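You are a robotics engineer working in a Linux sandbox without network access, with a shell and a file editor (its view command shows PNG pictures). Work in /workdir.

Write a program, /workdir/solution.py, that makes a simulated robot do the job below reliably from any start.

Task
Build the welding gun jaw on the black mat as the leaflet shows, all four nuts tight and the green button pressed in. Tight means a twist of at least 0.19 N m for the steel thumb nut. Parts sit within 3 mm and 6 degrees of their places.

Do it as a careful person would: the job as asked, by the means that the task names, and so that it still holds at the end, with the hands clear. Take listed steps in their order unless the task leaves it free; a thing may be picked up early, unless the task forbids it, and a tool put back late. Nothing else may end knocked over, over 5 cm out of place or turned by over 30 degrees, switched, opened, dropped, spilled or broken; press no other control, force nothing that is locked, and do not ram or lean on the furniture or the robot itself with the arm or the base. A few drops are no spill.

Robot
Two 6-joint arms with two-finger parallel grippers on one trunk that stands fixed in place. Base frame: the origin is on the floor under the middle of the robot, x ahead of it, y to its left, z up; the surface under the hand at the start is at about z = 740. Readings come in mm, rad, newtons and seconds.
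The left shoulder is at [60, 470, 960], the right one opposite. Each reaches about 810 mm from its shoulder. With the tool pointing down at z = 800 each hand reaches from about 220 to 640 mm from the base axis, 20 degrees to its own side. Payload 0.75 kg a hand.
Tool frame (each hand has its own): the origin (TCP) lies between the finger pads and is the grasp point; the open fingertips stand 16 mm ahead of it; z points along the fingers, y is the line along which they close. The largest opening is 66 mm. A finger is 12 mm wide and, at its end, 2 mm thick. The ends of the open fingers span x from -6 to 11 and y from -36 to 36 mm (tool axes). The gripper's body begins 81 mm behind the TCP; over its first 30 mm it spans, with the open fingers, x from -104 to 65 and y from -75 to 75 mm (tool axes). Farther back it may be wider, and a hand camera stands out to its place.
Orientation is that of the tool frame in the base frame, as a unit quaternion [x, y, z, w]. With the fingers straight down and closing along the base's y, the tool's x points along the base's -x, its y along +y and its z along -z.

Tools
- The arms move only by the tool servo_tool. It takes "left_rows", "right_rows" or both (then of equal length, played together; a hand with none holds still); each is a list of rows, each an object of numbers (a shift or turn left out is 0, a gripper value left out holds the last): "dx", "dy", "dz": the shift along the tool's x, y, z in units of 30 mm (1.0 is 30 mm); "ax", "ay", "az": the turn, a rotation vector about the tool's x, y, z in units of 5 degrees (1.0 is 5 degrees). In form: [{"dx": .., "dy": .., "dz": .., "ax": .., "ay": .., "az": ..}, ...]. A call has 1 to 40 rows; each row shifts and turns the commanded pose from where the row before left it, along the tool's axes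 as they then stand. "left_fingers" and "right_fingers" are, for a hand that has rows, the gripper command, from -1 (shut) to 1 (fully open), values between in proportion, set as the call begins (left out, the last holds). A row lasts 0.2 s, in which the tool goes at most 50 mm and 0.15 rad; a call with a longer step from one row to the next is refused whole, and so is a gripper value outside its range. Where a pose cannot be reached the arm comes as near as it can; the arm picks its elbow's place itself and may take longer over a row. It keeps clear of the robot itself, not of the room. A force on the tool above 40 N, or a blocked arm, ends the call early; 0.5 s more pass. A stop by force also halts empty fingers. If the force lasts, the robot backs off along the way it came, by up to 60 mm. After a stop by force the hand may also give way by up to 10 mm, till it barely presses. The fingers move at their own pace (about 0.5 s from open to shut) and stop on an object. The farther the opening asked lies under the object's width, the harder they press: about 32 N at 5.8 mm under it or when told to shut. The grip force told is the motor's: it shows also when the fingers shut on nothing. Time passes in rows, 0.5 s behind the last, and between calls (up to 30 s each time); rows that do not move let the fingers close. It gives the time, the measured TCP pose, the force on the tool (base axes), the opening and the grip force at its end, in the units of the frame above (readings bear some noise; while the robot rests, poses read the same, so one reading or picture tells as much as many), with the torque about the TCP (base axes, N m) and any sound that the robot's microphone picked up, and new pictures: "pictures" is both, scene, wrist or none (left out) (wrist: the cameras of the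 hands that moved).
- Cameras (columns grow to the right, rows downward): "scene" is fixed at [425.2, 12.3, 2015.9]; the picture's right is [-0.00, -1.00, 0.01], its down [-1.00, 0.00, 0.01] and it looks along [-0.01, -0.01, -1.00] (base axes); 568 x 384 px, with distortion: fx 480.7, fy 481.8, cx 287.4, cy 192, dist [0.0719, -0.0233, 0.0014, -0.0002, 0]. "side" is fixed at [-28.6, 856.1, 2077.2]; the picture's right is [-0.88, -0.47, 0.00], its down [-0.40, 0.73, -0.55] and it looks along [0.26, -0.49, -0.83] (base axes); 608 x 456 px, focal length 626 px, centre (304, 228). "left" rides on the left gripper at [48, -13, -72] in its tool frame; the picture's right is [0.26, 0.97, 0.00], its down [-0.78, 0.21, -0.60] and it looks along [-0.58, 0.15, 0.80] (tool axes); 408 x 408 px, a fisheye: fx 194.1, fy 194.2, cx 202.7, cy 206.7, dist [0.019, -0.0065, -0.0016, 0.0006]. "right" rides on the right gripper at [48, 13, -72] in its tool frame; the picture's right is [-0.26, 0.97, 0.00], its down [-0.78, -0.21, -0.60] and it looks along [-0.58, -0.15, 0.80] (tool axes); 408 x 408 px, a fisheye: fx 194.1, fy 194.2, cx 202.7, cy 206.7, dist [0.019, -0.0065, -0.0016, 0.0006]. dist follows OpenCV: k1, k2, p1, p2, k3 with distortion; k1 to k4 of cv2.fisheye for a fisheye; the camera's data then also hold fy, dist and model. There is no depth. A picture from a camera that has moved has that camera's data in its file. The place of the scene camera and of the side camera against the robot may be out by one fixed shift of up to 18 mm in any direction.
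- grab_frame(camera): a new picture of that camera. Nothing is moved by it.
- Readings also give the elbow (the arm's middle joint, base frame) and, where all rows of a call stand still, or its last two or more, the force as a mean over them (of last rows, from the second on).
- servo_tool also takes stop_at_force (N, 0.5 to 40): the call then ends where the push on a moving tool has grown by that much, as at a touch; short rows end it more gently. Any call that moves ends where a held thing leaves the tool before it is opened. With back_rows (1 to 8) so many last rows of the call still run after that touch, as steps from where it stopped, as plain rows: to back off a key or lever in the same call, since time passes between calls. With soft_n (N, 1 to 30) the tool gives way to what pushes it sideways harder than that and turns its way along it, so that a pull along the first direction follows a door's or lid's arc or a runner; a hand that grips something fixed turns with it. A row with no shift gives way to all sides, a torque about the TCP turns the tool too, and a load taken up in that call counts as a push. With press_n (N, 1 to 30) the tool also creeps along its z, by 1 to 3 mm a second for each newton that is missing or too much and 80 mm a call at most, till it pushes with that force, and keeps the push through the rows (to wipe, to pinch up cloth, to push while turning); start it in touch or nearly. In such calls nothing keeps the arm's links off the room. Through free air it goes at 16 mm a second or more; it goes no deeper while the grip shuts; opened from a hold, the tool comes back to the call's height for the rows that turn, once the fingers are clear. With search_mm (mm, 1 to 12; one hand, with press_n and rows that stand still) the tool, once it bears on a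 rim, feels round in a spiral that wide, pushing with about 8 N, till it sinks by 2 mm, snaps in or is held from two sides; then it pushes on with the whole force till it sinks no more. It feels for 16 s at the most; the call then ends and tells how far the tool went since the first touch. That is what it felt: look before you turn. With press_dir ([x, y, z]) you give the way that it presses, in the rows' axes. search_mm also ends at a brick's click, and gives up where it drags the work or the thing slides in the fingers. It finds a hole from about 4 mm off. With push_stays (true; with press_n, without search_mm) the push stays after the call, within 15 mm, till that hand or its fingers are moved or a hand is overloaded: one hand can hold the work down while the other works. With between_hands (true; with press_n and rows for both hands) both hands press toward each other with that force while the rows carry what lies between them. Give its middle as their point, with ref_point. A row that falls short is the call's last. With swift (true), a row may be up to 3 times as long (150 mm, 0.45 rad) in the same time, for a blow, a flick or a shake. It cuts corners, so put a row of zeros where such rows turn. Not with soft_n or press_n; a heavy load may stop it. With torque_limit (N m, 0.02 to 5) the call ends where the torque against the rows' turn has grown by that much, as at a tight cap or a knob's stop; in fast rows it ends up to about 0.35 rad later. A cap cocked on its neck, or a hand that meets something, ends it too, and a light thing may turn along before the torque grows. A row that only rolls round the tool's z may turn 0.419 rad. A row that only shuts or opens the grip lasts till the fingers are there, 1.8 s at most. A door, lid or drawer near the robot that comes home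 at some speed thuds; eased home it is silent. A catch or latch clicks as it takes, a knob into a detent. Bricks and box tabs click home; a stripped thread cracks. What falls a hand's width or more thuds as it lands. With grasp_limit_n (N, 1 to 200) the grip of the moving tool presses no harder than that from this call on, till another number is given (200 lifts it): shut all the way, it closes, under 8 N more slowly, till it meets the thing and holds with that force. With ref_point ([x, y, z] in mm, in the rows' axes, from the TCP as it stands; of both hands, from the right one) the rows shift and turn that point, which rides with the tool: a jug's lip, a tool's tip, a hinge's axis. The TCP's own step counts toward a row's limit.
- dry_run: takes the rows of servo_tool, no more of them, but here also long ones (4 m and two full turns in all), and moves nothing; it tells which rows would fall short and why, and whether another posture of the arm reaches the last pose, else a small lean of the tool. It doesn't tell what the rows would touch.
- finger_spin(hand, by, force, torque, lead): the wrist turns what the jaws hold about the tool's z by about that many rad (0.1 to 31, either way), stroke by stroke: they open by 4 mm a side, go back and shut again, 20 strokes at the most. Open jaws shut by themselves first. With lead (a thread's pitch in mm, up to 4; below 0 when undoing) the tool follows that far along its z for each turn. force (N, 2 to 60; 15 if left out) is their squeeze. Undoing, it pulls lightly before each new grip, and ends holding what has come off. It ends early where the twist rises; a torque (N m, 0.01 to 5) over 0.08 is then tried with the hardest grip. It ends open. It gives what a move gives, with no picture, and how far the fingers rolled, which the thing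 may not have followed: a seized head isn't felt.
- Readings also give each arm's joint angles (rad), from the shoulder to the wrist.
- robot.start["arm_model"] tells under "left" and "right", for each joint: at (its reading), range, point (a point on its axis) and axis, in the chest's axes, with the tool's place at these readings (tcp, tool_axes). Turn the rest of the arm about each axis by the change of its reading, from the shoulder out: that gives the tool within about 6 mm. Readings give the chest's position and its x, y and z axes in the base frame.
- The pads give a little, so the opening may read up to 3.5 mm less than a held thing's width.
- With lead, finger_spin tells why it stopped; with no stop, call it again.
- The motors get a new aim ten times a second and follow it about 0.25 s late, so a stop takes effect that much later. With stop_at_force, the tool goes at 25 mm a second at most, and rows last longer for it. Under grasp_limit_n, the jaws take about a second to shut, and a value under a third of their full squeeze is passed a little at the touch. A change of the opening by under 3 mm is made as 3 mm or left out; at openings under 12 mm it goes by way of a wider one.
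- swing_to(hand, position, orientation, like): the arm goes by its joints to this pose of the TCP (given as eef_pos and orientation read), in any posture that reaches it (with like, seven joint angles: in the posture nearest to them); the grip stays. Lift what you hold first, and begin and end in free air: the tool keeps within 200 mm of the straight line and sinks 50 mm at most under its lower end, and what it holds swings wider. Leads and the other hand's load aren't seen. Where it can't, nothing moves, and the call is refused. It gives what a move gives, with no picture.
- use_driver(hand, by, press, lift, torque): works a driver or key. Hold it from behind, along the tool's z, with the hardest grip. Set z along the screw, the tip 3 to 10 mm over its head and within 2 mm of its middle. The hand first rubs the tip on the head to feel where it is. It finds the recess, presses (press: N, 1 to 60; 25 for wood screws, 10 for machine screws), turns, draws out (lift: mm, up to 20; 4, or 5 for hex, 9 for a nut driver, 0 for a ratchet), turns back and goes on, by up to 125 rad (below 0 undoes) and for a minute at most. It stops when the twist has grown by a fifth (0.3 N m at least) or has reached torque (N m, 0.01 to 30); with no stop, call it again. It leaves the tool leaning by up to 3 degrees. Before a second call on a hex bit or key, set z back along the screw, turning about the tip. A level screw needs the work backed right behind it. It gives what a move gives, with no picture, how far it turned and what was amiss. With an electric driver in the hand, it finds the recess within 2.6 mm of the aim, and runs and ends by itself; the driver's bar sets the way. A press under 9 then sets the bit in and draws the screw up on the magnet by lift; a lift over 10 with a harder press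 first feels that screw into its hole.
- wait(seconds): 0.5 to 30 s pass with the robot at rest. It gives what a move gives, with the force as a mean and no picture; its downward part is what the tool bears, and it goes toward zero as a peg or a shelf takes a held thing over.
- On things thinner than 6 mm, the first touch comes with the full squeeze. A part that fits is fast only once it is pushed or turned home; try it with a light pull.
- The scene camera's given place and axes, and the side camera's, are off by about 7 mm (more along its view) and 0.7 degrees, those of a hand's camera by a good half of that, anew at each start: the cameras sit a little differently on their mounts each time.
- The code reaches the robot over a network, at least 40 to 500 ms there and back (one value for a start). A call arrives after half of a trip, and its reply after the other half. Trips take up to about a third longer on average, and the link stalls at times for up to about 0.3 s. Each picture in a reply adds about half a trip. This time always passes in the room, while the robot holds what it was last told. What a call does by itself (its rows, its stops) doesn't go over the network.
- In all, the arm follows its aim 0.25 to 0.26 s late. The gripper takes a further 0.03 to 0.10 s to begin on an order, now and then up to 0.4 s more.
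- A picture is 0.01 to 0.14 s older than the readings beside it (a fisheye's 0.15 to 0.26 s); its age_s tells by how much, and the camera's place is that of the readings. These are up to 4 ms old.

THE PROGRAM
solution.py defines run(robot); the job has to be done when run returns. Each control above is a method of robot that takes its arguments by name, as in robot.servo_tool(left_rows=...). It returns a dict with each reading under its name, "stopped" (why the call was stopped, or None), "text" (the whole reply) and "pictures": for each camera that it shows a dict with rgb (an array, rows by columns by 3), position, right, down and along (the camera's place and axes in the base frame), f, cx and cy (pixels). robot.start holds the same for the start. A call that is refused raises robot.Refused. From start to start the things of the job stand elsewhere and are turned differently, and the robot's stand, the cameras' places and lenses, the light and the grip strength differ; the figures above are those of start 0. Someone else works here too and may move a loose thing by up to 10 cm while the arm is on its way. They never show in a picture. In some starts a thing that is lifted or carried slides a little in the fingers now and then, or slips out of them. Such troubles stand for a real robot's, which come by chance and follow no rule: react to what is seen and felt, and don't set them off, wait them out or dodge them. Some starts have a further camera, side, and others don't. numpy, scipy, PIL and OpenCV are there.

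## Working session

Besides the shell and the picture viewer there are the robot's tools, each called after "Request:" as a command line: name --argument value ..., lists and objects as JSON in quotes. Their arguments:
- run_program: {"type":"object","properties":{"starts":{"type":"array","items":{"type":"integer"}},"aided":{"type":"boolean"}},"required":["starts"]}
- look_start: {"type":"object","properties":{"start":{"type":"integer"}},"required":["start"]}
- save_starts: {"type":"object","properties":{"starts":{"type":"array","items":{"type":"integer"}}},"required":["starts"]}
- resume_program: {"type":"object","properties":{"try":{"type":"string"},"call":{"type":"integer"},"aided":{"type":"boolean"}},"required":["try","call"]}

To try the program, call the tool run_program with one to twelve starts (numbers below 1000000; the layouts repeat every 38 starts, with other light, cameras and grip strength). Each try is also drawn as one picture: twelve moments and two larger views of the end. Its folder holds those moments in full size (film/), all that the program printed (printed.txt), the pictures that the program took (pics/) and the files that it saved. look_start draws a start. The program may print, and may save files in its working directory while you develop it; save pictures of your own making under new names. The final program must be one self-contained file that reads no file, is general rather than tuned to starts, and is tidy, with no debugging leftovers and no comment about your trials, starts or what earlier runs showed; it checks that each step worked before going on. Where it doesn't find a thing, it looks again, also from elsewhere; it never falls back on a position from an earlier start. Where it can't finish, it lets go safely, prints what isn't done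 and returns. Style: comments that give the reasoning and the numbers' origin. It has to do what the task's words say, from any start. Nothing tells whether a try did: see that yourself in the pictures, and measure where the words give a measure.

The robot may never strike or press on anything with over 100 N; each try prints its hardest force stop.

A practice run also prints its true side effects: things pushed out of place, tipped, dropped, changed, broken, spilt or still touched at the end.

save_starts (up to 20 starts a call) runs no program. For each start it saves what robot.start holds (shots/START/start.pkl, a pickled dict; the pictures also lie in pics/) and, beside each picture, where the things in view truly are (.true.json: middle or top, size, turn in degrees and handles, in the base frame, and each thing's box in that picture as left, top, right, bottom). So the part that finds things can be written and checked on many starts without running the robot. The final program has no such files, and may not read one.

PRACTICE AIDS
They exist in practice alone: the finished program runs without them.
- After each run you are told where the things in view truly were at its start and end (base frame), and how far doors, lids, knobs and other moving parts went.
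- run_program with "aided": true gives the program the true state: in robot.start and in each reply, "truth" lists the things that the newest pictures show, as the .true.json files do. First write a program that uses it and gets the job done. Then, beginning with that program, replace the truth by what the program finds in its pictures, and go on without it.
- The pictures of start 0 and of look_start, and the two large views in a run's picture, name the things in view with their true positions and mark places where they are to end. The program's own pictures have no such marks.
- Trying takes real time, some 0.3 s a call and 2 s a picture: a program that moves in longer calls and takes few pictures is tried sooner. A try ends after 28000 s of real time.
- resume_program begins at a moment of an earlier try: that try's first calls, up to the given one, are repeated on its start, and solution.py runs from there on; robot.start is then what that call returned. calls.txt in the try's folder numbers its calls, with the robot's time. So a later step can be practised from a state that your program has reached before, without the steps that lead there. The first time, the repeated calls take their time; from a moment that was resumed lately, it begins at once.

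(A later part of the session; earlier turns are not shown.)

```bash
cd /workdir; cat src/i_hands.py src/k_main.py
```

```text
# ----------------------------------------------------------------------------------------------
# Looking, travelling, picking up and putting down
# ----------------------------------------------------------------------------------------------
def leaning(lean, towards, looks):
    """The tool pointing down with its camera looking along azimuth looks, then leaned towards an azimuth."""
    return rot(np.array([np.sin(towards), -np.cos(towards), 0]) * lean) @ rot(Z * looks) @ DOWN


def azimuth(v):
    return np.arctan2(v[1], v[0])


class Hands:
    def __init__(self, robot):
        self.scene = Finder()
        self.arms = [Arm(robot, self.scene, side) for side in ("left", "right")]
        self.busy = None  # the arm that is over the bench; the other one is parked
        self.lost = []  # (kind, last place) of the parts that have gone astray
        self.upset = False  # a step has been broken off, and the hand is wherever that happened

    def ground(self, arm):
        return Ground([thing for thing in self.scene.things if thing is not arm.held])

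    def home(self, arm):
        return pose((330, 640 * arm.sign, 1000), DOWN)

    def park(self):
        if self.busy:
            arm = self.busy
            arm.follow(self.ground(arm).route(arm, self.home(arm)), opening=OPEN)
            arm.swing(arm.q)
            self.busy = None

    def travel(self, arm, T, ground=None, **options):
        """Goes to T, or as near above it as is safe."""
        if self.busy is not arm:
            self.park()
        self.busy, ground = arm, ground or self.ground(arm)
        T = arm.within_reach(shifted(T, Z * max(ground.rise(arm, T), 0)))
        return arm.follow(ground.route(arm, T), 32 if arm.held else 45, **options)

    def look(self, arm, unsure=None):
        """Learns from the picture of the arm's last move, or from a new one."""
        if arm.side not in (arm.reply.get("pictures") or {}):
            arm.follow([], picture=True)
        view = self.scene.take(arm, arm.reply["pictures"].pop(arm.side))
        view.steadied = self.scene.steady(view, (arm.held, unsure))
        if arm.held and not self.track(arm.held, [view]):
            # It may have slid along the pads, or swung between them.
            pivot = carry(arm.held.local[:3, 3] - (PAD_X, 0, TIP_Z - 5))
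            self.track(arm.held, [view], 0.6, pivot @ spread((4, 0.3, 4), (0.5, 10, 0.5)) @ pivot.T)
        return view

    def glance(self, arm, unsure=None):
        view = self.look(arm, unsure)
        self.scene.drop_views()
        return view

    def track(self, thing, views, least=0.45, doubt=None):
        """Fits one thing to pictures, with more doubt if it isn't where it should be. Gives the share of lines found."""
        doubt = about_middle(thing.kind, thing.local, thing.wobble(2.5, 4)) if doubt is None else doubt
        for extra, needed in ((0 * doubt, 0.7), (doubt, least)):
            thing.loosen(extra)
            match = self.scene.fit(views, [thing], least=3)
            if match and match.share() > needed:
                match.keep()
                return match.share()
            thing.loosen(-extra)
        return 0

    def viewpoint(self, arm, place, turn, back=45, height=60):
        """A pose from which the camera sees a place at a slant between the open fingers, turned so far from the arm's line."""
        towards = azimuth(arm.radial(place))
        lean = np.arcsin(np.clip((norm((place - arm.tool.shoulder)[:2]) - back - 550) / HAND, 0, 0.55))
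        way = np.array([np.cos(towards + turn), np.sin(towards + turn), 0])
        position = place + height * Z - back * way
        position[0] = max(position[0], 270)
        return pose(position, leaning(lean, towards, towards + turn))

    def nearest_arm(self, place):
        """The busy arm if it reaches well enough."""
        return min(self.arms, key=lambda arm: max(norm((place - arm.tool.shoulder)[:2]), 640) + 10 * (arm is not self.busy) + 0.01 * norm(place - arm.tool.shoulder))

    def look_round(self, thing):
        """Takes views of a thing from two sides."""
        arm = self.nearest_arm(thing.middle)
        thing.sure, ground = False, self.ground(arm)
        self.scene.drop_views()
        for turn in (35 * DEG, -35 * DEG)[::1 if arm.q[5] < 0 else -1]:
            self.travel(arm, self.viewpoint(arm, thing.middle, turn, 45, 60 if thing.kind in SMALL else 100), ground, picture=True, opening=OPEN)
            self.look(arm)
        return self.scene.views

    def examine(self, thing):
        """Makes sure of what a loose thing is and how it lies, and tells whether it is there; if not, it is forgotten."""
        views = self.look_round(thing)
        if thing.kind in SMALL:
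            found = self.scene.confirm(thing) or not thing.doubtful and self.track(thing, views, 0.72)
        else:
            found = self.track(thing, views, 0.55)
        self.scene.drop_views()
        thing.sure = True
        if not found and thing.doubtful:
            self.scene.vacant.append(thing.middle)
            self.scene.forget(thing)
        elif not found:
            self.lose(thing)
        return found

    def stations(self, arm, again=False):
        """Rows of views that cover the bench: some looking ahead, and one back towards the robot.

        A second round stands between the places of the first and also looks farther out.
        """
        ys = np.array((620, 480, 340, 200, 60) if arm.sign > 0 else (-400, -240, -80)) - 70 * again
        rows = ((410, 0, 28), (520, 22, 28), (600, 35, 20), (350, 0, None)) if again else ((370, 0, 28), (540, 22, 28), (330, 0, None))
        for row, (x, lean, turn) in enumerate(rows):
            for i, y in enumerate(ys[::(-1) ** row]):
                towards = azimuth(arm.radial(np.array([x, y, 0])))
                looks = (-1) ** (i + again) * turn * DEG if turn else towards - arm.sign * (150 - 45 * (i % 2)) * DEG
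                yield arm.within_reach(pose((x, y, 885), leaning(lean * DEG, towards, looks)))

    def sweep(self, stations, kind):
        """Looks for a kind of thing in pictures from some (arm, pose) stations."""
        scene, ground = self.scene, Ground(self.scene.things)
        scene.drop_views()
        for arm, T in stations:
            self.travel(arm, T, ground, picture=True, opening=OPEN)
            self.look(arm)
        relief = Relief(scene.views)
        scene.find_small(relief) if kind in SMALL else scene.find_large(kind, relief, scene.views)
        scene.drop_views()

    def search(self, kind, near=None):
        """Looks for one more thing of a kind: round where it last was, closely at what is unexplained, and all over the bench."""
        scene = self.scene
        real = lambda: sum(not thing.doubtful for thing in scene.all(kind))
        known = real()
        rounds = [[(arm, T) for arm in self.arms for T in self.stations(arm, again)] for again in (True, False)]
        if near is None:
            rounds.insert(0, [])
        else:
            arm, scene.vacant = self.nearest_arm(near), []
            places = [near + rot(Z * azimuth(arm.radial(near))) @ (x, y, 0) for x, y in ((-70, -65), (-70, 65), (0, 0), (50, 65), (50, -65))]
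            rounds.insert(0, [(arm, self.viewpoint(arm, place, turn * DEG, 30, 125)) for place, turn in zip(places, (25, -25, 0, -35, 35))])
        for k, stations in enumerate(rounds):
            if stations:
                self.sweep(stations, kind)
            if k == 1:  # a small part hardly stands out of the bright arms
                scene.unknown[6:6] = [apply(thing.T, (x, 0, 30)) for thing in scene.all(STRAIGHT, HOOKED) if not thing.built
                                      for x in ((0, 30, 60, 90, 120) if thing.kind is STRAIGHT else (-60, -30, 0, 25))]
            for _ in range((8, 20, 8)[k] * (kind in SMALL)):
                scene.unknown = scene.unexplained(scene.unknown)
                doubtful = [thing for thing in scene.all(*SMALL) if thing.doubtful]
                if real() > known or not (doubtful or scene.unknown):
                    break
                if not doubtful:
                    place = scene.unknown.pop(0)
                    doubtful = [scene.put(kind, kind.resting(np.eye(3), *place[:2], place[2] - 8), scene.LOOSE)]
                    doubtful[0].doubtful = True
                self.examine(doubtful[0])
            if real() > known:
                return
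        raise Trouble(f"the {kind.name} was not found")

    def take_stock(self):
        """Makes sure that every part is known before any is touched, since the hands can only keep clear of those."""
        scene = self.scene
        for thing in scene.all(*SMALL):
            if thing.doubtful:
                self.examine(thing)
        self.lost = [(kind, None) for kind in scene.lacking((*MOVABLE, TRAY))]
        return True

    def lose(self, thing):
        self.scene.drop_views()
        self.scene.forget(thing)
        self.lost.append((thing.kind, np.r_[thing.middle[:2], TABLE + 15]))

    def close_on(self, thing, leg):
        """Closes the fingers on a thing as a leg of a plan says."""
        arm, start = leg["arm"], leg["start"]
        grip = inverse(leg["seen at"]) @ start["tool"]
        self.travel(arm, thing.T @ grip, picture=True, opening=start["opening"])
        seen = self.track(thing, [self.look(arm, thing)], 0.5)
        self.scene.drop_views()
        if not seen or norm(thing.T[:3, 3] - leg["seen at"][:3, 3]) > 8:
            raise Trouble(f"the {thing.kind.name} has moved")
        arm.follow(arm.line(shifted(thing.T @ grip, 8 * Z), thing.T @ grip), 12, picture=True, free=False)
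        self.glance(arm)
        miss = gap(arm.T, thing.T @ grip)[:3] @ arm.T[:3, :3]
        if (abs(miss) > (1.5, 2.5, 1.0)).any():
            arm.follow(arm.line(thing.T @ grip), 12, free=False)
        arm.servo([{}] * 3, opening=0)
        if not -3.5 < arm.width - leg["width"] < 2.5:
            trouble = Trouble(f"the fingers shut to {arm.width:.0f} mm on the {thing.kind.name}")
            arm.servo([{}] * 2, opening=start["opening"])
            raise trouble

    def take_hold(self, arm, thing):
        """The pads have centred the thing and squared it to themselves; the rest of its pose stays as seen."""
        arm.held, arm.held_width, arm.tool.payload, thing.sure = thing, arm.width, thing.kind.mass, False
        thing.hang_on(arm.tool)
        thing.loosen(about_middle(thing.kind, thing.local, spread((0.5, 3, 0.5), (3, 1, 3))))
        R, point = thing.local[:3, :3], np.array([PAD_X, 0, TIP_Z - 5])
        if thing.kind.profile:
            centre = thing.local[:3, 3] + R[:, 2] * (R[:, 2] @ (point - thing.local[:3, 3]))
            square = [R[:, 2]]
        else:
            centre = min((apply(thing.local, pinch) for pinch, *_ in thing.kind.grips), key=lambda pinch: norm(pinch - point))
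            square = sorted(R.T, key=lambda axis: abs(axis[1]))[:2]
        J = np.zeros((1 + len(square), len(self.scene.P)))
        J[:, thing.slot] = [carry(centre - thing.local[:3, 3])[1]] + [np.r_[0, 0, 0, np.cross(axis, Y)] for axis in square]
        self.scene.observe(J, -np.r_[centre[1], np.array(square)[:, 1]], np.r_[0.3, [0.7 * DEG] * len(square)])

    def held_grip(self, arm):
        """The grip as it has turned out, in the form that the planner takes."""
        thing = arm.held
        if thing.kind.profile:
            side = thing.local[1, :3]
            thing.local = thing.local @ flat_pose(0, 0, 0, np.arctan2(-side[0], side[1]))
        return dict(T=inverse(thing.local)[None], width=np.array([arm.width + 1]), cost=np.zeros(1))

    def let_go(self, arm, opening, parent=None):
        thing, arm.held, arm.tool.payload = arm.held, None, 0.0
        thing.hang_on(parent)
        arm.servo([{}] * 3, opening=opening)
        arm.droop[:] = 0
        return thing

    def put_down(self, arm, end):
        thing = arm.held
        target = lambda: end["part"] @ inverse(thing.local)
        self.travel(arm, target(), picture=True)
        self.glance(arm)
        arm.follow(arm.line(shifted(target(), (6 + end["rise"]) * Z), shifted(target(), (end["rise"] - 0.5) * Z)), 10, free=False)
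        self.let_go(arm, end["opening"])
        thing.reset(end["part"], about_middle(thing.kind, end["part"], RESTING + spread((2, 2, 0.5), (0, 0, 3))))
        arm.follow(arm.line(shifted(arm.T, 25 * Z)), 15, free=False)

    def set_aside(self, arm):
        """Lays the held part on a free spot of the bench, or failing that on what is right below it."""
        thing, planner = arm.held, Planner(self.scene, self.arms, arm.held)
        leg = planner.plan(planner.spots(thing.middle), (), self.held_grip(arm), [arm], 4)
        room = (thing.cloud[:, 2] - planner.ground.under(thing.cloud, 0)).min()
        self.put_down(arm, leg["end"] if leg else dict(part=shifted(thing.T, -room * Z), rise=0, opening=arm.width + 10))

    def recover(self):
        """After a mishap: gets the busy hand up and empty."""
        arm = self.busy
        self.scene.drop_views()
        if arm is None:
            return
        arm.servo([{}] * 2)
        if arm.emptied:
            self.lose(self.let_go(arm, OPEN / 2))
        elif not arm.held:
            arm.servo([{}] * 3, opening=arm.width + 8)
        arm.follow(arm.line(shifted(arm.T, max(self.ground(arm).rise(arm, arm.T), 5) * Z)), 15, picture=True, free=False)
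        self.glance(arm)
        if arm.held:
            self.set_aside(arm)

    def persist(self, step, *arguments, patience=8):
        """Repeats a step until it says that it is done, clearing up after each mishap."""
        mishaps = []
        for _ in range(3 * patience):
            try:
                if self.upset:
                    self.recover()
                self.upset = False
                while self.lost:
                    kind, near = self.lost.pop()
                    if self.scene.lacking([kind]):
                        self.search(kind, near)
                if step(*arguments):
                    return
            except Trouble as trouble:
                self.upset = True
                mishaps.append(str(trouble))
                if len(mishaps) >= patience:
                    break
        raise Trouble("; ".join(dict.fromkeys(mishaps)) or "the step came to no end")


def run(robot):
    builder = Builder(robot)
    try:
        builder.build()
    except Exception as error:  # whatever it was, the hand must not stay in the work
        builder.upset = True
        print("Giving up:", error)
    builder.leave()
    undone = builder.undone()
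    print("Not done: " + ", ".join(undone) if undone else "The jaw is built, its nuts are tight and the button is in.")
```

```bash
cd /workdir; sed -n 1,250p src/j_build.py
```

```text
# ----------------------------------------------------------------------------------------------
# Building: the leaflet's steps, and fitting a held part over its studs
# ----------------------------------------------------------------------------------------------
class Seat:
    """A part's place in the base plate's frame. gates: the heights at which a close fit begins on the way
    down. drop: how far the part may slide by itself, if the gripper has no room. tips: how it is
    expected to tip until the handle plate holds it down. on: the tipping seat that it lies on."""

    def __init__(self, kind, xy, z, gates, drop=0, tips=None, on=None, home=None):
        self.kind, self.T, self.gates, self.drop, self.tips, self.on, self.home = kind, flat_pose(*xy, z), gates, drop, tips, on, home
        self.thing, self.place, self.twist, self.done = None, None, 0, False

    @property
    def tipped(self):
        if self.on:
            return self.on.thing.local @ inverse(self.on.T)
        return np.eye(4) if self.tips is None else self.tips

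    @property
    def steady(self):
        return self.on is None and self.tips is None and self.kind not in (CYLINDER, PIN)


def tipping(edge, towards, degrees):
    """The motion of something that tips over an edge of what it lies on."""
    return pose(edge, rot(unit(np.cross(Z, towards)) * degrees * DEG)) @ pose(-np.array(edge))


def leaflet_steps():
    A, B, P, C = STUDS.values()
    between = np.add(A, B) / 2
    sleeves = 38.0  # the tops of the bush and the sleeves, 30 mm on the plate's 8
    # Both arms are heavier at their tubes, and tip as far as their holes' play or the mat lets them.
    straight = Seat(STRAIGHT, A, 14, [sleeves], 1, tipping((112.5, 0, 14), X, 4))
    hooked = Seat(HOOKED, P, 14, [sleeves], 1, tipping((142, 59, 14), (0.92, 0.38, 0), 6.5))
    return [Seat(BUSH, P, 8, [SHORT], 25), Seat(SLEEVE, A, 8, [LONG], 25), Seat(SLEEVE, B, 8, [LONG], 25),
            Seat(WHITE_WASHER, P, 8, [sleeves], 12), Seat(STRIP, between, 8, [sleeves], 5), straight, hooked,
            Seat(WHITE_WASHER, P, 32, [sleeves], 2, on=hooked), Seat(STRIP, between, 32, [sleeves], 2, on=straight),
            Seat(CYLINDER, C, 8, [SHORT], 1), Seat(SPACER, C, 20, [SHORT], 25), Seat(PIN, LEVER_HOLE, 14, [28, 20], 2),
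            Seat(TOP, A, 38, [LONG, SHORT], 1), Seat(BROWN_WASHER, A, 46, [LONG], 8), Seat(BROWN_WASHER, B, 46, [LONG], 8),
            # A nut sinks 3 mm before its thread begins, and is home 8 mm lower.
            *(Seat(NUT, stud, top - 3, [top + 1], 1, home=top - 11) for stud, top in ((A, LONG), (B, LONG), (P, SHORT), (C, SHORT))),
            Seat(BUTTON, BUTTON_HOLE, 43, [46], home=39)]


class Fitting:
    """Brings a held part down to its seat."""

    def __init__(self, builder, arm, seat, end):
        self.builder, self.arm, self.seat, self.end, self.base, self.thing = builder, arm, seat, end, builder.base, arm.held
        self.twin = inverse(builder.seat_stop(seat).T) @ end["part"]  # which of its look-alikes the part is held as
        self.gate = seat.gates[0]
        self.grip = self.thing.local

    @property
    def place(self):
        """Where the part belongs, in the base plate's frame. The rod's eye and the pin go where the lever truly is."""
        T, scene = self.seat.T, self.builder.scene
        lever = lambda: apply(scene.one(HOOKED).local, (0, 50, 6))
        if self.seat.kind is CYLINDER:
            T = T @ flat_pose(0, 0, 0, azimuth(lever() - T[:3, 3]))
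        if self.seat.kind is PIN:
            T = flat_pose(*(lever() if self.gate < 25 else apply(scene.one(CYLINDER).local, (125, 0, 20)))[:2], T[2, 3])
        return T @ self.twin

    @property
    def miss(self):
        return gap(self.place, inverse(self.base.T) @ self.thing.T)

    @property
    def height(self):
        """Of the part's lowest face, at the hole that is nearest to the fingers."""
        return self.seat.T[2, 3] + (apply(inverse(self.base.T) @ self.thing.T, self.key) - apply(self.place, self.key))[2]

    @property
    def key(self):
        return np.array({STRAIGHT: (95, 0, 0), TOP: (55, 45, 0)}.get(self.seat.kind, (0, 0, 0)), float)

    def target(self, height, aside=(0, 0), turn=0):
        """The tool's pose for the part at this height. If a touch has tilted it in the pads, the tool doesn't follow."""
        wanted = self.base.T @ shifted(self.place, np.r_[aside, height - self.seat.T[2, 3]]) @ flat_pose(0, 0, 0, turn)
        tool = wanted @ inverse(self.grip)
        tool = nudged(tool, gap(tool @ self.thing.local, wanted) * (0, 0, 0, 0, 0, not self.seat.kind.profile))
        return shifted(tool, apply(wanted, self.key) - apply(tool @ self.thing.local, self.key))

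    def look(self, touched=True):
        arm, thing, scene = self.arm, self.thing, self.builder.scene
        thing.loosen(about_middle(thing.kind, thing.local, thing.wobble(0.3, 0.7)))
        if touched:
            self.base.loosen(Builder.JOSTLED)
        view = self.builder.look(arm)
        for kind in {CYLINDER: (HOOKED,), PIN: (HOOKED, CYLINDER)}.get(thing.kind, ()):
            scene.one(kind).loosen(spread(0.2, (0.3, 0.3, 0.3 + 0.5 * touched)))
            self.builder.track(scene.one(kind), [view])
        scene.drop_views()
        if not touched:
            self.grip = thing.local

    def go(self, *heights, step=20.0, pace=8, touched=True):
        self.arm.follow(self.arm.line(*map(self.target, heights), step=step), pace, picture=True, free=not touched)
        self.look(touched)

    def wobble(self, height):
        """Rubs the part round on the rim in a spiral, turning it a little to and fro, so that it drops in."""
        turns = np.arange(14) * np.pi / 4
        circle = np.minimum(1 + turns / 2, 3)[:, None] * np.c_[np.cos(turns), np.sin(turns)]
        twists = np.sin(1.5 * turns) * (0.8 * DEG if self.seat.kind in (STRIP, STRAIGHT, TOP) else 0)
        poses = [self.target(height, aside, twist) for aside, twist in zip(circle, twists)] + [self.target(height)]
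        self.arm.follow([self.arm.tool.readings_for(T) for T in poses], picture=True, free=False)
        self.look()

    def approach(self):
        self.builder.travel(self.arm, self.target(self.gate + 4), picture=True)
        self.look(False)
        if self.gate < SHORT and self.seat.kind not in (PIN, BUTTON):
            self.go(LONG + 5, pace=12, touched=False)

    def enter(self, gate):
        """Gets the part past the rim at a gate."""
        self.gate = gate
        for attempt in range(8):
            self.go(*(gate + above for above in ((9, 3) if gate == self.seat.gates[0] else (2,))), touched=gate != self.seat.gates[0])
            depth = 8 if self.seat.on else 6  # the arm pushes with about 1.5 N for each mm that it falls short
            self.go(gate - depth, step=2, pace=3)
            if self.height > gate - 2.2:
                self.wobble(gate - depth + 1)
            if self.height <= gate - 2.2:
                return
        raise Trouble(f"the {self.seat.kind.name} does not go on")

    def lower(self):
        goal = self.seat.T[2, 3] + self.end["rise"]
        for attempt in range(4):
            if self.height < goal + 1.5:
                return
            self.wobble(max(self.height - 5, goal - 2)) if attempt % 2 else self.go(goal - 1, step=5, pace=6)


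class Screwing:
    """Runs a nut down its stud and tightens it, stroke by stroke.

    Where the arm cannot stand upright over the stud, the leaning hand swings round it on a cone.
    """
    PITCH, HEAD, OPENING = 1.25, 10.0, 36.0  # an M8 thread; the middle of the nut's head; 6 mm clear on each side
    STEP = 7.5 * DEG
    TIGHT, MOST = 0.19, 0.32  # N m: as the task asks; where a stroke ends, to spare the thread
    IDLE = 0.04  # the wrist's own friction, as it reads while a free nut is turned

    def __init__(self, builder, seat):
        self.builder, self.seat, self.nut, self.base = builder, seat, seat.thing, builder.base
        self.arm, self.grip, self.turns = self.longest_stroke()

    @property
    def foot(self):
        return self.nut.local[2, 3]

    def tool(self, turn, foot, grip=None):
        return self.base.T @ flat_pose(*self.seat.T[:2, 3], foot, turn) @ (self.grip if grip is None else grip)

    def longest_stroke(self):
        """The arm, the grip and the run of clockwise turns that have both reach and room all the way down."""
        ground = Ground([thing for thing in self.builder.scene.things if thing is not self.nut])
        turns, best = -self.STEP * np.arange(96), (0,)
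        # The first lean puts the wrist right over the stud. The tips stay 3 mm above the washer.
        for lean in (-PAD_X / (HAND + 11), *np.radians(np.r_[10:46:5, -10:-46:-5])):
            grip = pose(self.HEAD * Z, rot(Y * lean) @ DOWN) @ pose((-PAD_X, 0, 7 - TIP_Z))
            poses = np.array([[self.tool(turn, foot, grip) for turn in turns[:48]] for foot in (self.seat.home, LONG + 10)])
            for arm in self.builder.arms:
                slack, run = arm.tool.slack(poses).min(0), 0
                able = [s > 2 * DEG and ground.wants(arm, T, (24, self.OPENING))[1].max() < 1 for s, T in zip(slack, poses[0])]
                for k, ok in enumerate(able + able):
                    run = min(run + 1, 44) * ok
                    worth = (run - 1) * (1 - abs(lean)) * (1 + 0.02 * (arm is self.builder.busy))
                    if worth > best[0]:
                        best = (worth, arm, grip, turns[k + 1 - run:k + 1])
        if not best[0] or len(best[3]) < 5:
            raise Trouble("no hand can turn the nut")
        return best[1:]

    def look(self):
        self.base.loosen(Builder.JOSTLED)
        self.nut.loosen(spread((0.05, 0.05, 0.7), (0.2, 0.2, 0)))
        seen = self.builder.track(self.nut, [self.builder.look(self.arm, self.nut)])
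        self.builder.scene.drop_views()
        return seen

    def readings(self, turns, sink=0.0):
        """The joints' way through these turns, from where the shoulder and the elbow now are."""
        move = self.arm.by_wrist(self.tool(turns[0], self.foot), apply(self.base.T, (*self.seat.T[:2, 3], self.foot + self.HEAD)))
        return [self.arm.tool.readings_for(move @ self.tool(turn, self.foot - sink * (turns[0] - turn) / (2 * np.pi))) for turn in turns]

    def take_up(self, back):
        """Opens, goes back through some turns, and makes sure of the height."""
        arm = self.arm
        arm.follow([arm.q] * 3 + [arm.tool.readings_for(self.tool(turn, self.foot)) for turn in back], opening=self.OPENING, picture=True)
        if not self.look() and not self.look():
            raise Trouble("the nut has come off its stud")
        for _ in range(3):
            miss = gap(self.tool(back[-1], self.foot), arm.T)[:3]
            if -2 - min(self.foot - self.seat.home, 1) < miss[2] < 2 and norm(miss[:2]) < 4:
                break
            arm.follow(arm.line(self.tool(back[-1], self.foot)), 8)

    def stroke(self, turns, probes):
        """Shuts and turns, the last probes steps one by one. Gives the turns made, and the greatest twist felt after those steps."""
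        arm, path, twists = self.arm, self.readings(turns, self.PITCH), [0]
        split = max(len(path) - probes, 1)
        for part in [path[:1] * 3 + path[:split]] + [[q] for q in path[split:]]:
            reply = arm.follow(part, free=False, opening=0, torque_limit=self.MOST)
            twists.append(reply[arm.side + "_wrist_torque"][2] - self.IDLE)
            if reply["stopped"]:
                break
        return turns[:1 + np.argmin([norm(q - arm.q) for q in path])], max(twists)

    def tighten(self):
        """Turns the nut until it has borne the twist asked for in two strokes. Gives the greatest twist."""
        arm, twists, made = self.arm, [], None
        middle = self.turns[max(len(self.turns) // 2 - 7, 0):][:15]
        for _ in range(int(12 * 2 * np.pi / (self.turns[0] - self.turns[-1])) + 6):
            turns = middle if twists or self.seat.twist else self.turns
            if made is None:
                self.builder.travel(arm, self.tool(turns[0], self.foot), opening=self.OPENING, picture=True)
                self.look()
                made = turns[:1]
            self.take_up(np.linspace(made[-1], turns[0], int(abs(made[-1] - turns[0]) / self.STEP + 1.5)))
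            # The head has twelve flats; where the pads slip over them, the twist peaks once in four steps.
            made, twist = self.stroke(turns, 8 if turns is middle else 4 * (self.foot < self.seat.home + 3.5))
            self.nut.local = shifted(self.nut.local, Z * (made[-1] - made[0]) / (2 * np.pi) * self.PITCH * (turns is not middle))
            if self.foot < self.seat.home + 3.5 and (twists or twist > 0.6 * self.TIGHT):
                twists.append(twist)
            if sum(twist >= self.TIGHT for twist in twists) >= 2 or len(twists) >= 8:
                break
        arm.follow([arm.q] * 3 + arm.line(shifted(arm.T, 25 * Z)), 15, picture=True, opening=self.OPENING)
        if not twists:
            raise Trouble("the nut does not run down")
        return max(twists)


class Builder(Hands):
    JOSTLED = spread((0.8, 0.8, 0), (0, 0, 0.4))  # the base plate lies loose, and any touch may shift it

    def __init__(self, robot):
        super().__init__(robot)
        self.seats = leaflet_steps()
        self.surveys = 0
        self.found_at = None  # the base plate's pose on the mat at the start

    @property
```

```bash
cd /workdir; sed -n 250,490p src/j_build.py
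```

```text
    @property
    def base(self):
        return self.scene.one(BASE)

    def survey(self):
        """Looks over the whole bench with both hands' cameras, and finds what is on it."""
        scene, again = self.scene, self.surveys % 2 == 1
        self.surveys += 1
        for arm in self.arms:
            arm.swing(arm.tool.solve(self.home(arm)))
        for arm in self.arms:
            for T in self.stations(arm, again):
                q = arm.tool.readings_for(T)
                arm.follow(np.linspace(arm.q, q, int(abs(q - arm.q).max() / 0.12) + 2)[1:], picture=True, opening=OPEN)
                scene.take(arm, arm.reply["pictures"].pop(arm.side))
            arm.swing(arm.tool.solve(self.home(arm)))
            views = [view for view in scene.views if view.arm is arm]
            arm.wood = wood_colour(views)
            if not arm.calibrated:
                arm.calibrated = any(scene.calibrate(views[k:k + 2]) for k in range(0, len(views) - 1, 2))
        if not scene.find_furniture():
            raise Trouble("the base plate was not found")
        scene.find_small(Relief(scene.views))
        scene.drop_views()
        self.found_at = inverse(scene.one(MAT).T) @ self.base.T
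        return True

    def seat_stop(self, seat, base=None):
        lift = (LONG if seat.kind not in (PIN, BUTTON) else seat.gates[0]) + 6 - seat.T[2, 3]
        raised = apply(seat.tipped, seat.T[:3, 3])[2] - seat.T[2, 3] + 1 if seat.on and base is None else 0
        return Stop(seat.kind, (self.base.T if base is None else base) @ shifted(seat.T, raised * Z), lift, seat.drop, True)

    def next_leg(self, thing, seat):
        """A leg that takes a part towards its seat, or (with no seat) out of the way; or else a part that has to go first.

        Parts go by way of the bench where they have to be turned over or change hands.
        """
        planner = Planner(self.scene, self.arms, thing)
        goals = [self.seat_stop(seat)] if seat else planner.spots(thing.middle)
        riders = [] if thing.kind in SMALL else [rider for T in [thing.T] + [goal.T for goal in goals[:1]] for rider in planner.riders(T)]
        if riders:
            return None, riders[0]
        spots = []
        for grace in (0, 1.5, 3):
            leg = planner.plan(goals, spots, grace=grace)
            if seat and not spots and (not leg or leg["cost"] > 2.3):
                spots = planner.spots((thing.middle + self.base.middle) / 2)
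                leg = planner.plan(goals, spots, grace=grace)
            if leg:
                blockers = leg["start"]["blockers"] | leg["end"]["blockers"] if seat else ()
                return leg, min(blockers, key=lambda other: norm(other.middle - thing.middle), default=None)
        raise Trouble(f"there is no way to move the {thing.kind.name}")

    def carry(self, thing, seat=None):
        """Picks a part up and takes it one leg on."""
        if not self.examine(thing):
            return
        leg, hindrance = self.next_leg(thing, seat)
        if hindrance:
            return self.carry(hindrance)
        arm, last = leg["arm"], leg["stop"].fussy
        self.close_on(thing, leg)
        self.take_hold(arm, thing)
        arm.follow(arm.line(shifted(arm.T, 35 * Z)), 15, picture=True, free=False)
        self.glance(arm)
        # A grip never turns out quite as planned, and has to be lived with.
        onward = Planner(self.scene, self.arms, thing).plan([self.seat_stop(seat) if last else leg["stop"]], (), self.held_grip(arm), [arm], 4)
        if not onward:
            self.set_aside(arm)
        elif last:
            self.fit(arm, seat, onward["end"])
        else:
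            self.put_down(arm, onward["end"])

    def fit(self, arm, seat, end):
        fitting = Fitting(self, arm, seat, end)
        fitting.approach()
        for gate in seat.gates:
            fitting.enter(gate)
        fitting.lower()
        seat.place = seat.tipped @ fitting.place
        thing = self.let_go(arm, end["opening"], self.base)
        thing.reset(seat.place, RESTING, self.base)
        seat.thing, thing.built = thing, True
        self.base.loosen(4 * self.JOSTLED)
        arm.follow(arm.line(shifted(arm.T, 25 * Z)), 15, picture=True, free=False)

    def check(self, seat):
        """Makes sure that a part that has been let go sits in its place; if not, it counts as loose again."""
        thing, expected = seat.thing, seat.thing.local
        # One picture from above can mislead; before the part is taken off again, it is seen from two sides.
        for views, least in ((lambda: [self.look(self.busy, thing)], 0.45), (lambda: self.look_round(thing), 0.4)):
            thing.reset(expected, about_middle(thing.kind, expected, thing.wobble((0.4, 0.4, 1.5), 1 if seat.steady else 1.5)), self.base)
            seen = self.track(thing, views(), least)
            self.scene.drop_views()
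            off = apply(thing.local, thing.shape.middle) - apply(seat.place, thing.shape.middle)
            if seen and norm(off[:2]) < 4 and off[2] < 4:
                thing.sure = seat.steady
                return
        seat.thing, thing.built = None, False
        thing.hang_on(None)
        raise Trouble(f"the {seat.kind.name} does not sit right")

    def press(self, seat):
        """Pushes the button home with the shut fingertips."""
        button = seat.thing
        tips = [pose(Z * BUTTON.height, rot(Y * lean * DEG) @ DOWN) @ pose((-PAD_X, 0, -TIP_Z)) for lean in range(-45, 46, 3)]
        grips = dict(T=np.array(tips), width=np.zeros(len(tips)), cost=np.zeros(len(tips)))
        leg = Planner(self.scene, self.arms, button).plan([Stop(BUTTON, button.T, 15, 0, True)], (), grips, grace=2)
        if not leg:
            raise Trouble("no hand can press the button")
        arm, tool = leg["arm"], inverse(self.base.T) @ leg["end"]["tool"]
        self.travel(arm, self.base.T @ tool, picture=True, opening=0)
        for above in (5, -2):
            self.glance(arm)
            arm.follow(arm.line(shifted(self.base.T @ tool, above * Z)), 6, picture=True, free=above > 0)
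        self.glance(arm)
        for force in (12, 20, 30):
            if "snap" in arm.push(force)["text"]:
                break
        arm.follow(arm.line(shifted(arm.T, 25 * Z)), 15, picture=True, opening=OPEN, free=False)
        button.loosen(spread((0, 0, 2), 0))
        seen = self.track(button, [self.look(arm, button)])
        self.scene.drop_views()
        if not seen or button.local[2, 3] > seat.home + 1.5:
            raise Trouble("the button has not gone in")

    def tighten(self, seat):
        seat.twist = Screwing(self, seat).tighten()
        return True

    def work_at(self, seat):
        """Does the next thing that one step of the leaflet needs, and tells whether that was the last."""
        if not seat.thing:
            spare = [thing for thing in self.scene.all(seat.kind) if not thing.built]
            if spare:
                self.carry(min(spare, key=lambda thing: norm(thing.middle - self.base.middle)), seat)
            else:
                self.search(seat.kind)
            return False
        self.check(seat)
        if seat.kind is NUT:
            self.tighten(seat)
        if seat.kind is BUTTON:
            self.press(seat)
        seat.done = True
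        return True

    def workplace(self):
        """Where the base plate has to be for the hands to reach all seats: as it lies, if that will do."""
        large = [seat for seat in self.seats if seat.kind in (STRAIGHT, HOOKED, CYLINDER, TOP)]

        def efforts(base):
            stops = [self.seat_stop(seat, base) for seat in large]
            for stop, seat in zip(stops, large):
                stop.rate(self.arms, Planner.grips(seat.kind))
            return np.array([stop.best.min() for stop in stops])

        if efforts(self.base.T).max() < 1.4:
            return None
        ground = Ground([thing for thing in self.scene.things if thing is not self.base and not thing.built and thing.kind not in SMALL])
        loose = Ground([thing for thing in self.scene.all(*SMALL) if not thing.built])
        arms = np.vstack([apply(seat.T, seat.kind.shape.cloud[::4]) for seat in large[:2]])
        best = (np.inf, None)
        for x, y, turn in itertools.product(range(-45, 136, 15), (0, -15, -30, -45), (-12, 0, 12)):
            T = self.base.T @ flat_pose(x + 60, y + 50, 0, turn * DEG) @ pose((-60, -50, 0))
            swept = np.vstack([apply(nudged(self.base.T, share * gap(self.base.T, T)), BASE.shape.cloud[::4]) for share in (0.25, 0.5, 0.75, 1)])
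            if max(ground.under(np.vstack([swept, apply(T, arms)]), 7).max(), loose.under(swept, 5).max()) < TABLE + 4:
                # Each mm that the plate hangs over the mat's edge (25 mm off at the left and the front) counts extra.
                cost = efforts(T).sum() + 0.003 * np.hypot(x, y) + 0.01 * (abs(turn) + max(-x - 25, 0) + max(-y - 25, 0))
                best = min(best, (cost, T), key=lambda entry: entry[0])
        return best[1]

    def slide(self, handle, goal, within):
        """Draws the base plate to a pose on the mat by a part that sits on it. Tells whether it has got within so many mm."""
        base, mat = self.base, self.scene.one(MAT)
        miss = lambda: norm((apply(mat.T @ goal, BASE.shape.cloud) - base.cloud)[:, :2]).max()
        if miss() < within:
            return True
        leg = Planner(self.scene, self.arms, handle).plan([Stop(handle.kind, mat.T @ goal @ handle.local, 10, 80)])
        if not leg:
            raise Trouble("no hand can slide the base plate")
        arm, level = leg["arm"], np.array([1, 1, 0, 0, 0, 1])
        self.close_on(handle, leg)
        first, lag = arm.T, 3
        try:
            base.hang_on(arm.tool)
            for _ in range(12):
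                # The plate's friction keeps the soft arm behind its aim, so the aim lies that much beyond the goal.
                lacks = gap(arm.T, mat.T @ goal @ inverse(base.T) @ arm.T) * level
                lead = np.r_[lag * unit(lacks[:3]), np.clip(3 * lacks[3:], -3 * DEG, 3 * DEG)]
                aim = nudged(first, gap(first, arm.T) * level + lacks + lead)
                arm.follow(arm.line(aim), 10, picture=True, free=False)
                lag = min(norm(gap(arm.T, aim)[:2]), 15)
                base.loosen(spread(1.5, 1))
                self.glance(arm)
                if miss() < 0.6 * within:
                    break
            arm.follow([arm.q], free=False)
        finally:
            base.hang_on(None)
            base.reset(flat_pose(*base.T[:2, 3], (mat.T @ goal)[2, 3], heading(base.T)), RESTING + 4 * self.JOSTLED)
        arm.servo([{}] * 3, opening=leg["start"]["opening"])
        arm.follow(arm.line(shifted(arm.T, 25 * Z)), 15, picture=True, free=False)
        self.glance(arm)
        return miss() < within

    def build(self):
        if not self.base:
            self.persist(self.survey, patience=3)
            self.persist(self.take_stock)
        for before, seat in zip([None] + self.seats, self.seats):
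            # The first strip is the first part by which a hand can both draw and turn the plate.
            if seat.kind is STRAIGHT and not seat.thing and (place := self.workplace()) is not None:
                self.persist(self.slide, before.thing, inverse(self.scene.one(MAT).T) @ place, 6, patience=3)
            # A nut eases off a little while the others draw the plate down, so all get a second turn.
            if seat.kind is BUTTON and not seat.thing:
                for other in self.seats:
                    if other.kind is NUT:
                        self.persist(self.tighten, other)
            if not seat.done:
                self.persist(self.work_at, seat)
        self.persist(self.slide, self.scene.one(TOP), self.found_at, 2.3, patience=2)

    def leave(self):
        """Empties the busy hand, if need be, and takes it away from the work."""
        self.lost = []
        try:
            self.persist(lambda: self.park() or True, patience=3)
        except Trouble as trouble:
            print("The hand could not be parked:", trouble)

    def undone(self):
        return [f"{seat.kind.name} (step {k})" for k, seat in enumerate(self.seats, 1)
                if not seat.done or seat.kind is NUT and seat.twist < Screwing.TIGHT]
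```

```bash
cd /workdir; sed -n 1,290p src/g_finder.py
```

```text
# ----------------------------------------------------------------------------------------------
# Finding things whose places are not known
# ----------------------------------------------------------------------------------------------
def wood_colour(views):
    """The bench is most of what a hand's camera sees below it, and the only large thing of its hue."""
    colours = np.vstack([log_colours(view.rgb[20:200:4, 60:350:4]).reshape(-1, 3) for view in views])
    return np.median(colours[(abs(colours[:, :2] - (0.26, -0.37)) < (0.18, 0.23)).all(1) & (colours[:, 2] > 4.2)], 0)


def tints(rgb, wood):
    """Colours as PAINTS has them; taking off the wood's removes the camera's cast and exposure."""
    return log_colours(rgb) - wood.astype(np.float32)


def likeness(tint, paint, shade=1.0):
    """0 to 1: how well colours suit a paint, from full light to this much of the way to shade."""
    lit, shaded, scatter = np.array(PAINTS[paint], np.float32)
    off, way = (tint - lit) / scatter, (shaded - lit) / scatter * np.float32(shade)
    off -= np.clip(off @ way / (way @ way), 0, 1)[..., None] * way
    return 1 / (1 + (np.einsum("...i,...i", off, off) / 6) ** 2)


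class Sheet:
    """A picture as it falls on the bench's plane, where every solid's image is convex."""
    CELL, HALF = 2.0, 165

    def __init__(self, view):
        self.view, self.eye = view, view.eye.copy()
        steps = np.arange(-self.HALF, self.HALF) * self.CELL
        points = np.stack(np.broadcast_arrays(self.eye[0] + steps[:, None], self.eye[1] + steps, TABLE), -1)
        pixels = view.pixels(points).astype(np.float32)
        self.rgb = cv2.remap(cv2.GaussianBlur(view.rgb, (3, 3), 0.6), pixels, None, cv2.INTER_LINEAR)
        free = view.sees(points[::3, ::3].reshape(-1, 3)).reshape(len(steps) // 3, -1).astype(np.uint8)
        free = cv2.erode(cv2.resize(free, self.rgb.shape[:2], interpolation=cv2.INTER_NEAREST), np.ones((13, 13)))
        # Slanting views are coarse and see less behind things.
        self.weight = (free * np.clip(1.15 - (np.hypot(steps[:, None], steps) / steps[-1]) ** 2 * 1.15, 0, 1)).astype(np.float32)
        self.odd = None

    def channel(self, name):
        if name == "edges":
            return edge_field(self.rgb.astype(np.float32) @ View.MIX.T, lambda slope: self.view.clarity(0.7 * slope))
        return self.odd if name == "odd" else likeness(tints(self.rgb, self.view.arm.wood), name)

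    def cells(self, points, parts=1):
        """Where points show, as (column, row), in these parts of a cell."""
        stretch = (self.eye[2] - TABLE) / np.maximum(self.eye[2] - points[:, 2:], 20)
        return np.rint(parts * ((points[:, 1::-1] - self.eye[1::-1]) * stretch / self.CELL + self.HALF)).astype(np.int32)

    def mark_odd(self, things, bench):
        """Marks the colours and edges that the known things don't account for."""
        size, near = self.weight.shape, np.ones((3, 3))
        faces, labels, lines = [None, ("wood", 1.0)], np.zeros(size, np.uint8), np.zeros((*size, 3), np.float32)
        cv2.fillConvexPoly(labels, self.cells(bench), 1)
        rim = cv2.polylines(np.zeros(size, np.uint8), [self.cells(bench)], True, 1, 7)
        things = [t for t in things if norm((t.middle - self.eye)[:2]) < self.HALF * self.CELL + t.shape.radius]
        pieces = [(apply(t.T, np.vstack([p.skin[:, :3], p.creases[:, :3]])), p, t.kind) for t in things for p in t.shape.pieces]
        blind = np.zeros(size, np.uint8)
        for points, piece, kind in sorted(pieces, key=lambda entry: entry[0][:, 2].max() + (entry[1].paint == "hole")):
            outline = cv2.convexHull(self.cells(points))
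            if piece.paint == "hole":
                cv2.fillConvexPoly(labels, cv2.convexHull(self.cells(points[points[:, 2] > points[:, 2].max() - 1.5])), 0)
            elif len(piece.limbs) or kind in (LEAFLET, CYLINDER):  # round metal has highlights and mirror images all over
                cv2.fillConvexPoly(labels if kind is TRAY else blind, outline, int(kind is not TRAY))
            else:
                top = cv2.convexHull(self.cells(points[points[:, 2] > points[:, 2].max() - 1.5]))
                for polygon, face in ((outline, (piece.paint, 1.3)), (top, (piece.paint, 0.45))):
                    faces += [face] * (face not in faces)
                    cv2.fillConvexPoly(labels, polygon, faces.index(face))
        for thing in things:
            known = self.view.lines_of(thing.shape, thing.T)
            ends = [self.cells(known["points"] + 4 * way * known["tangents"]) for way in (-1, 1)]
            across = unit(np.diff([self.cells(known["points"] + way * known["tangents"], 100) for way in (-1, 1)], axis=0)[0][:, ::-1] * (1, -1))
            for a, b, direction in zip(*ends, doubled(across)):
                cv2.line(lines, tuple(map(int, a)), tuple(map(int, b)), (*map(float, direction), 1), 3)
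        tint, field = tints(self.rgb, self.view.arm.wood), self.channel("edges")
        explained = cv2.dilate((labels == 0).astype(np.float32), near)
        for label, face in enumerate(faces[1:], 1):
            explained = np.maximum(explained, likeness(tint, *face) * cv2.dilate((labels == label).astype(np.uint8), near))
        # An edge is accounted for by a known line that runs nearby in the same direction.
        edges = np.maximum(norm(field) - 1.3 * np.maximum((field * lines[..., :2]).sum(-1), 0), 0)
        self.blind = cv2.dilate(blind, near)
        odd = np.maximum((1 - explained) * (1 - 0.5 * lines[..., 2]), cv2.dilate(edges, np.ones((2, 2))))
        self.odd = (odd * (1 - 0.7 * rim) * (1 - self.blind)).astype(np.float32)


class Relief:
    """What several pictures show at each place of the bench and each height above it."""
    CORNER, SIZE = np.array([150.0, -660]), (345, 700)  # all that the hands can reach

    def __init__(self, views):
        self.sheets = [Sheet(view) for view in views]
        self.layers = {}

    def gather(self, images, level):
        total = np.zeros(self.SIZE + images[0].shape[2:], np.float32)
        for sheet, image in zip(self.sheets, images):
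            shrink = 1 - level / (sheet.eye[2] - TABLE)
            row, column = (sheet.eye[:2] - self.CORNER) / Sheet.CELL - Sheet.HALF * shrink
            total += cv2.warpAffine(image, np.array([[shrink, 0, column], [0, shrink, row]]), self.SIZE[::-1])
        return total

    def layer(self, name, level, doubt=0.1):
        """A channel's mean over the pictures that see a place, with a prior of this weight for 'nothing there'."""
        if (name, level) not in self.layers:
            if name == "seen":
                self.layers[name, level] = self.gather([sheet.weight for sheet in self.sheets], level)
            else:
                images = [(sheet.channel(name).T * sheet.weight.T).T for sheet in self.sheets]
                self.layers[name, level] = (self.gather(images, level).T / (self.layer("seen", level).T + doubt)).T
        return self.layers[name, level]

    def places(self, cells):
        return self.CORNER + np.asarray(cells) * Sheet.CELL

    def cells(self, points):
        return np.rint((points[:, 1::-1] - self.CORNER[::-1]) / Sheet.CELL).astype(np.int32)

    def bench(self):
        """The corners of the bench top as far as it shows."""
        wood = cv2.morphologyEx((self.layer("wood", 0) > 0.45).astype(np.uint8), cv2.MORPH_OPEN, np.ones((7, 7)))
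        corners = self.places(cv2.convexHull(np.argwhere(wood).astype(np.int32))[:, 0])
        return np.c_[corners, np.full(len(corners), TABLE)]

    def draw(self, layer, anchors, paint, known, random, count=30000):
        """Poses (x, y, yaw) that lay one of anchors on a place of their paint that no known thing takes."""
        free = np.zeros(self.SIZE, np.uint8)
        cv2.fillConvexPoly(free, self.cells(self.bench()), 1)
        for thing in known:
            for piece in thing.shape.pieces[:1] if thing.kind in (TRAY, LEAFLET) else thing.shape.pieces:
                if thing.kind in (TRAY, LEAFLET) or piece.paint == paint != "black":
                    cv2.fillConvexPoly(free, cv2.convexHull(self.cells(apply(thing.T, piece.skin[:, :3]))), 0)
        cells = np.argwhere(free & (cv2.blur(layer, (3, 3)) > 0.45))
        if not len(cells):
            return np.zeros((0, 3))
        yaws = random.uniform(-np.pi, np.pi, count)
        arms = np.exp(1j * yaws) * (random.choice(anchors, count)[:, :2] @ (1, 1j))
        return np.c_[self.places(random.choice(cells, count)) - np.c_[arms.real, arms.imag], yaws]

    def search(self, kind, R, level, random, known, beside=None):
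        """Likely poses (score, T) of a large thing that rests with rotation R on this level, off the known things."""
        T = shifted(pose(R=R), -Z * ((kind.shape.cloud @ R[2]).min() - level))
        skin, paints = apply(T, kind.shape.skin[:, :3]), kind.shape.paint
        eye = apply(inverse(T), Z * 1e4)
        up = (kind.shape.skin[:, 3:] @ R[2] > 0.45) & (skin[:, 2] < 45) & ~kind.shape.hides(kind.shape.skin[:, :3], eye)
        lines = kind.shape.lines(eye)
        lines = some(lines, lines["facing"] & ~kind.shape.hides(lines["points"], eye) & (abs(lines["tangents"] @ R[2]) < 0.5))
        points, across = apply(T, lines["points"]), unit(np.cross(lines["tangents"] @ R.T, Z))
        lines = some(dict(points=points, across=across, outward=unit(lines["outward"] @ R.T * (1, 1, 0))), points[:, 2] < 45)
        # Probes: (layer, points, directions of edges or None, weight). The layers are made at one height each.
        height = lambda points: int(4 * round(np.median(points[:, 2]) / 4))
        pick = random.permutation(len(lines["points"]))[:70]
        probes = [("edges", lines["points"][pick], lines["across"][pick], 1.2)]
        for paint in set(paints[up]):
            probes.append((paint, random.permutation(skin[up & (paints == paint)])[:30], None, (paints[up] == paint).mean() ** 0.5))
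        main, anchors = max(probes[1:], key=lambda probe: probe[3])[:2]
        ring = lines["points"][pick] + 7 * lines["outward"][pick]
        ring = ring[~kind.shape.hides(apply(inverse(T), ring * (1, 1, 0)), eye, 3)]
        probes.append((beside, ring, None, 0.7) if beside else (main, ring, None, -0.7))
        layers = [self.layer(name, height(points)) for name, points, _, _ in probes]

        def score(poses, blur):
            total, (c, s) = 0, np.array([np.cos(poses[:, 2:]), np.sin(poses[:, 2:])], np.float32)
            for layer, (_, points, across, weight) in zip(layers, probes):
                x, y = points[:, :2].T.astype(np.float32) / Sheet.CELL
                origin = ((poses[:, :2] - self.CORNER) / Sheet.CELL).astype(np.float32)
                values = cv2.remap(cv2.GaussianBlur(layer, (0, 0), blur), origin[:, 1:] + s * x + c * y, origin[:, :1] + c * x - s * y, cv2.INTER_LINEAR)
                if across is not None:  # the sheets' columns run along y, their rows along x
                    values = blur * (values * doubled(np.stack([s * across[:, 0] + c * across[:, 1], c * across[:, 0] - s * across[:, 1]], -1))).sum(-1)
                total = total + weight * values.mean(1)
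            return total / sum(max(probe[3], 0) for probe in probes)

        poses = self.draw(self.layer(main, height(anchors)), anchors, main, known, random)
        if not len(poses):
            return []
        for blur, keep, jitter in ((2.5, 400, 7), (2, 300, 4), (1.5, 200, 2.5), (1, 100, 1.2), (1, 60, 0)):
            scores = score(poses, blur)
            order = np.argsort(-scores)
            # One survivor for each neighbourhood of poses, so that the second best place stays in the race.
            _, first = np.unique(np.floor(poses[order] / (12, 12, 0.25)), axis=0, return_index=True)
            best = order[np.sort(first)[:keep]]
            noise = random.normal(size=(25, len(best), 3)) * jitter * (1, 1, 1.5 / kind.shape.radius)
            noise[0] = 0
            found, poses = poses[best], (poses[best] + noise).reshape(-1, 3)
        distinct = []
        for merit, (x, y, yaw) in zip(scores[best], found):
            U = flat_pose(x, y, TABLE, yaw) @ T
            if all(norm(gap(U, other) * [1, 1, 1, 50, 50, 50]) > 20 for _, other in distinct):
                distinct.append((merit, U))
        return distinct[:6]


class Glance:
    """The part of a picture round one place, for trying out what small thing might be there."""
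    HALF = 52

    def __init__(self, sheet, place):
        view = self.view = sheet.view
        self.scale = min(1.0, 1.1 * norm(place - view.eye) / view.focal[0])  # close pictures are scaled down to about 1 px a mm
        self.centre = view.pixels(place)
        steps = np.arange(-self.HALF, self.HALF + 1) / self.scale
        pixels = (self.centre + np.stack(np.meshgrid(steps, steps), -1)).astype(np.float32)
        rgb = cv2.remap(view.rgb, pixels, None, cv2.INTER_LINEAR)
        self.tint = tints(rgb, view.arm.wood)
        self.edges = cv2.GaussianBlur(edge_field(rgb.astype(np.float32) @ View.MIX.T, view.clarity), (3, 3), 0.5)
        cells = ((view.on_level(pixels, TABLE) - sheet.eye)[..., 1::-1] / Sheet.CELL + Sheet.HALF).astype(np.float32)
        self.odd = cv2.remap(cv2.dilate(sheet.odd, np.ones((2, 2))), cells, None, cv2.INTER_LINEAR)
        self.free = cv2.remap(sheet.weight, cells, None, cv2.INTER_NEAREST) > 0
        self.edges *= (self.free * (0.35 + 0.65 * cv2.dilate(self.odd, np.ones((5, 5)))))[..., None]
        self.paints = {}

    def spot(self, points):
        return (self.view.pixels(points) - self.centre) * self.scale + self.HALF

    def paint(self, name):
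        if name not in self.paints:
            # Bare metal mirrors its surroundings, so a wall that doesn't stand out says little against it.
            doubt = 0.15 if name == "steel" else 0.4
            fits = likeness(self.tint, name)
            self.paints[name] = ((fits * self.odd * (1 + doubt) - doubt - 0.5 * (1 - fits) * self.odd) * self.free).astype(np.float32)
        return self.paints[name]

    def merits(self, kind, T, shifts, others=()):
        """The evidence, in px of clear edge, for a thing of this kind at T shifted by each of shifts."""
        shape, view, eye = kind.shape, self.view, apply(inverse(T), self.view.eye)
        lines = view.lines_of(shape, T)
        skin, slant = apply(T, shape.skin[:, :3]), (shape.skin[:, 3:] * unit(eye - shape.skin[:, :3])).sum(1)
        points = np.vstack([lines["points"], skin])
        shown = np.r_[np.ones(len(lines["points"]), bool), slant > 0.25] & ~shape.hides(apply(inverse(T), points), eye)
        if others:
            shown[shown] = view.sees(points[shown], others)
        lines, facing = some(lines, shown[:len(lines["points"])]), shown[len(lines["points"]):]
        per_mm = self.scale * view.focal[0] / norm(eye - shape.middle)
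        _, normals, _ = view.across(lines["points"], lines["tangents"])
        lengths = 2.5 * per_mm * norm(np.cross(lines["tangents"], unit(lines["points"] - view.eye)))
        middle = apply(T, shape.middle)
        moves = (self.spot(middle + shifts) - self.spot(middle))[:, None]
        total = (((View.sample(self.edges, self.spot(lines["points"]) + moves) * doubled(normals)).sum(-1) - 0.14) * lengths).sum(1)
        if facing.any():
            area = cv2.contourArea(cv2.convexHull(self.spot(skin).astype(np.float32))) * facing.sum() / (slant > 0.25).sum()
            total += 0.13 * area * View.sample(self.paint(shape.paint[0]), self.spot(skin[facing]) + moves) @ (slant[facing] / slant[facing].sum())
        return total


class Finder(Scene):
    LOOSE = spread((3, 3, 2.5), (2.5, 2.5, 2))

    def __init__(self):
        super().__init__()
        self.bench = None  # the corners of the bench top
        self.unknown = []  # places where something shows that is none of the known things
        self.vacant = []  # places where a close look has found no part

    def settle(self, views):
        """Steadies the views that show known things, the most telling ones first."""
        sure = [thing for thing in self.things if thing.sure]
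        amount = lambda view: sum(len(lines["points"]) for *_, lines in self.sightings(view, [t for t in sure if t not in view.used], 330))
        for count, view in sorted(((amount(view), view) for view in views), key=lambda pair: -pair[0]):
            if count > 30:
                self.steady(view)

    def start_over(self):
        """Fits all pictures anew to all that has been found, since early fits to few lines can have gone astray."""
        self.P[:] = 0
        for member in self.members:
            self.P[member.slot, member.slot] = member.prior
        for arm in {view.arm for view in self.views}:
            present = arm.q
            arm.tool.errors.values[:] = 0
            arm.tool.absorb(-arm.tool.rest)
            for view in self.views:
                if view.arm is arm:
                    arm.tool.moved_to(view.q)
                    view.frame.reset(np.eye(4), np.zeros((6, 6)), arm.camera)
                    view.frame.hang_on(None)
                    view.used = set()
            arm.tool.moved_to(present)
        self.settle(self.views)

    def facing(self, thing, views, most=6):
        """The views that show most of a thing."""
        seen = [(sum(1 / norm(lines["points"] - view.eye) ** 2), view) for v in views for view, _, lines in self.sightings(v, [thing])]
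        return [view for _, view in sorted(seen, key=lambda pair: -pair[0])[:most]]

    def find_base(self, views):
        """The first things to be found, in pictures whose poses are still several degrees off."""
        rough, tried = RESTING + spread((10, 10, 0.5), (0, 0, 3)), []
        for _, T in Relief(views).search(BASE, np.eye(3), 2, self.random, [], "black")[:4]:
            plate = self.put(BASE, T, rough)
```

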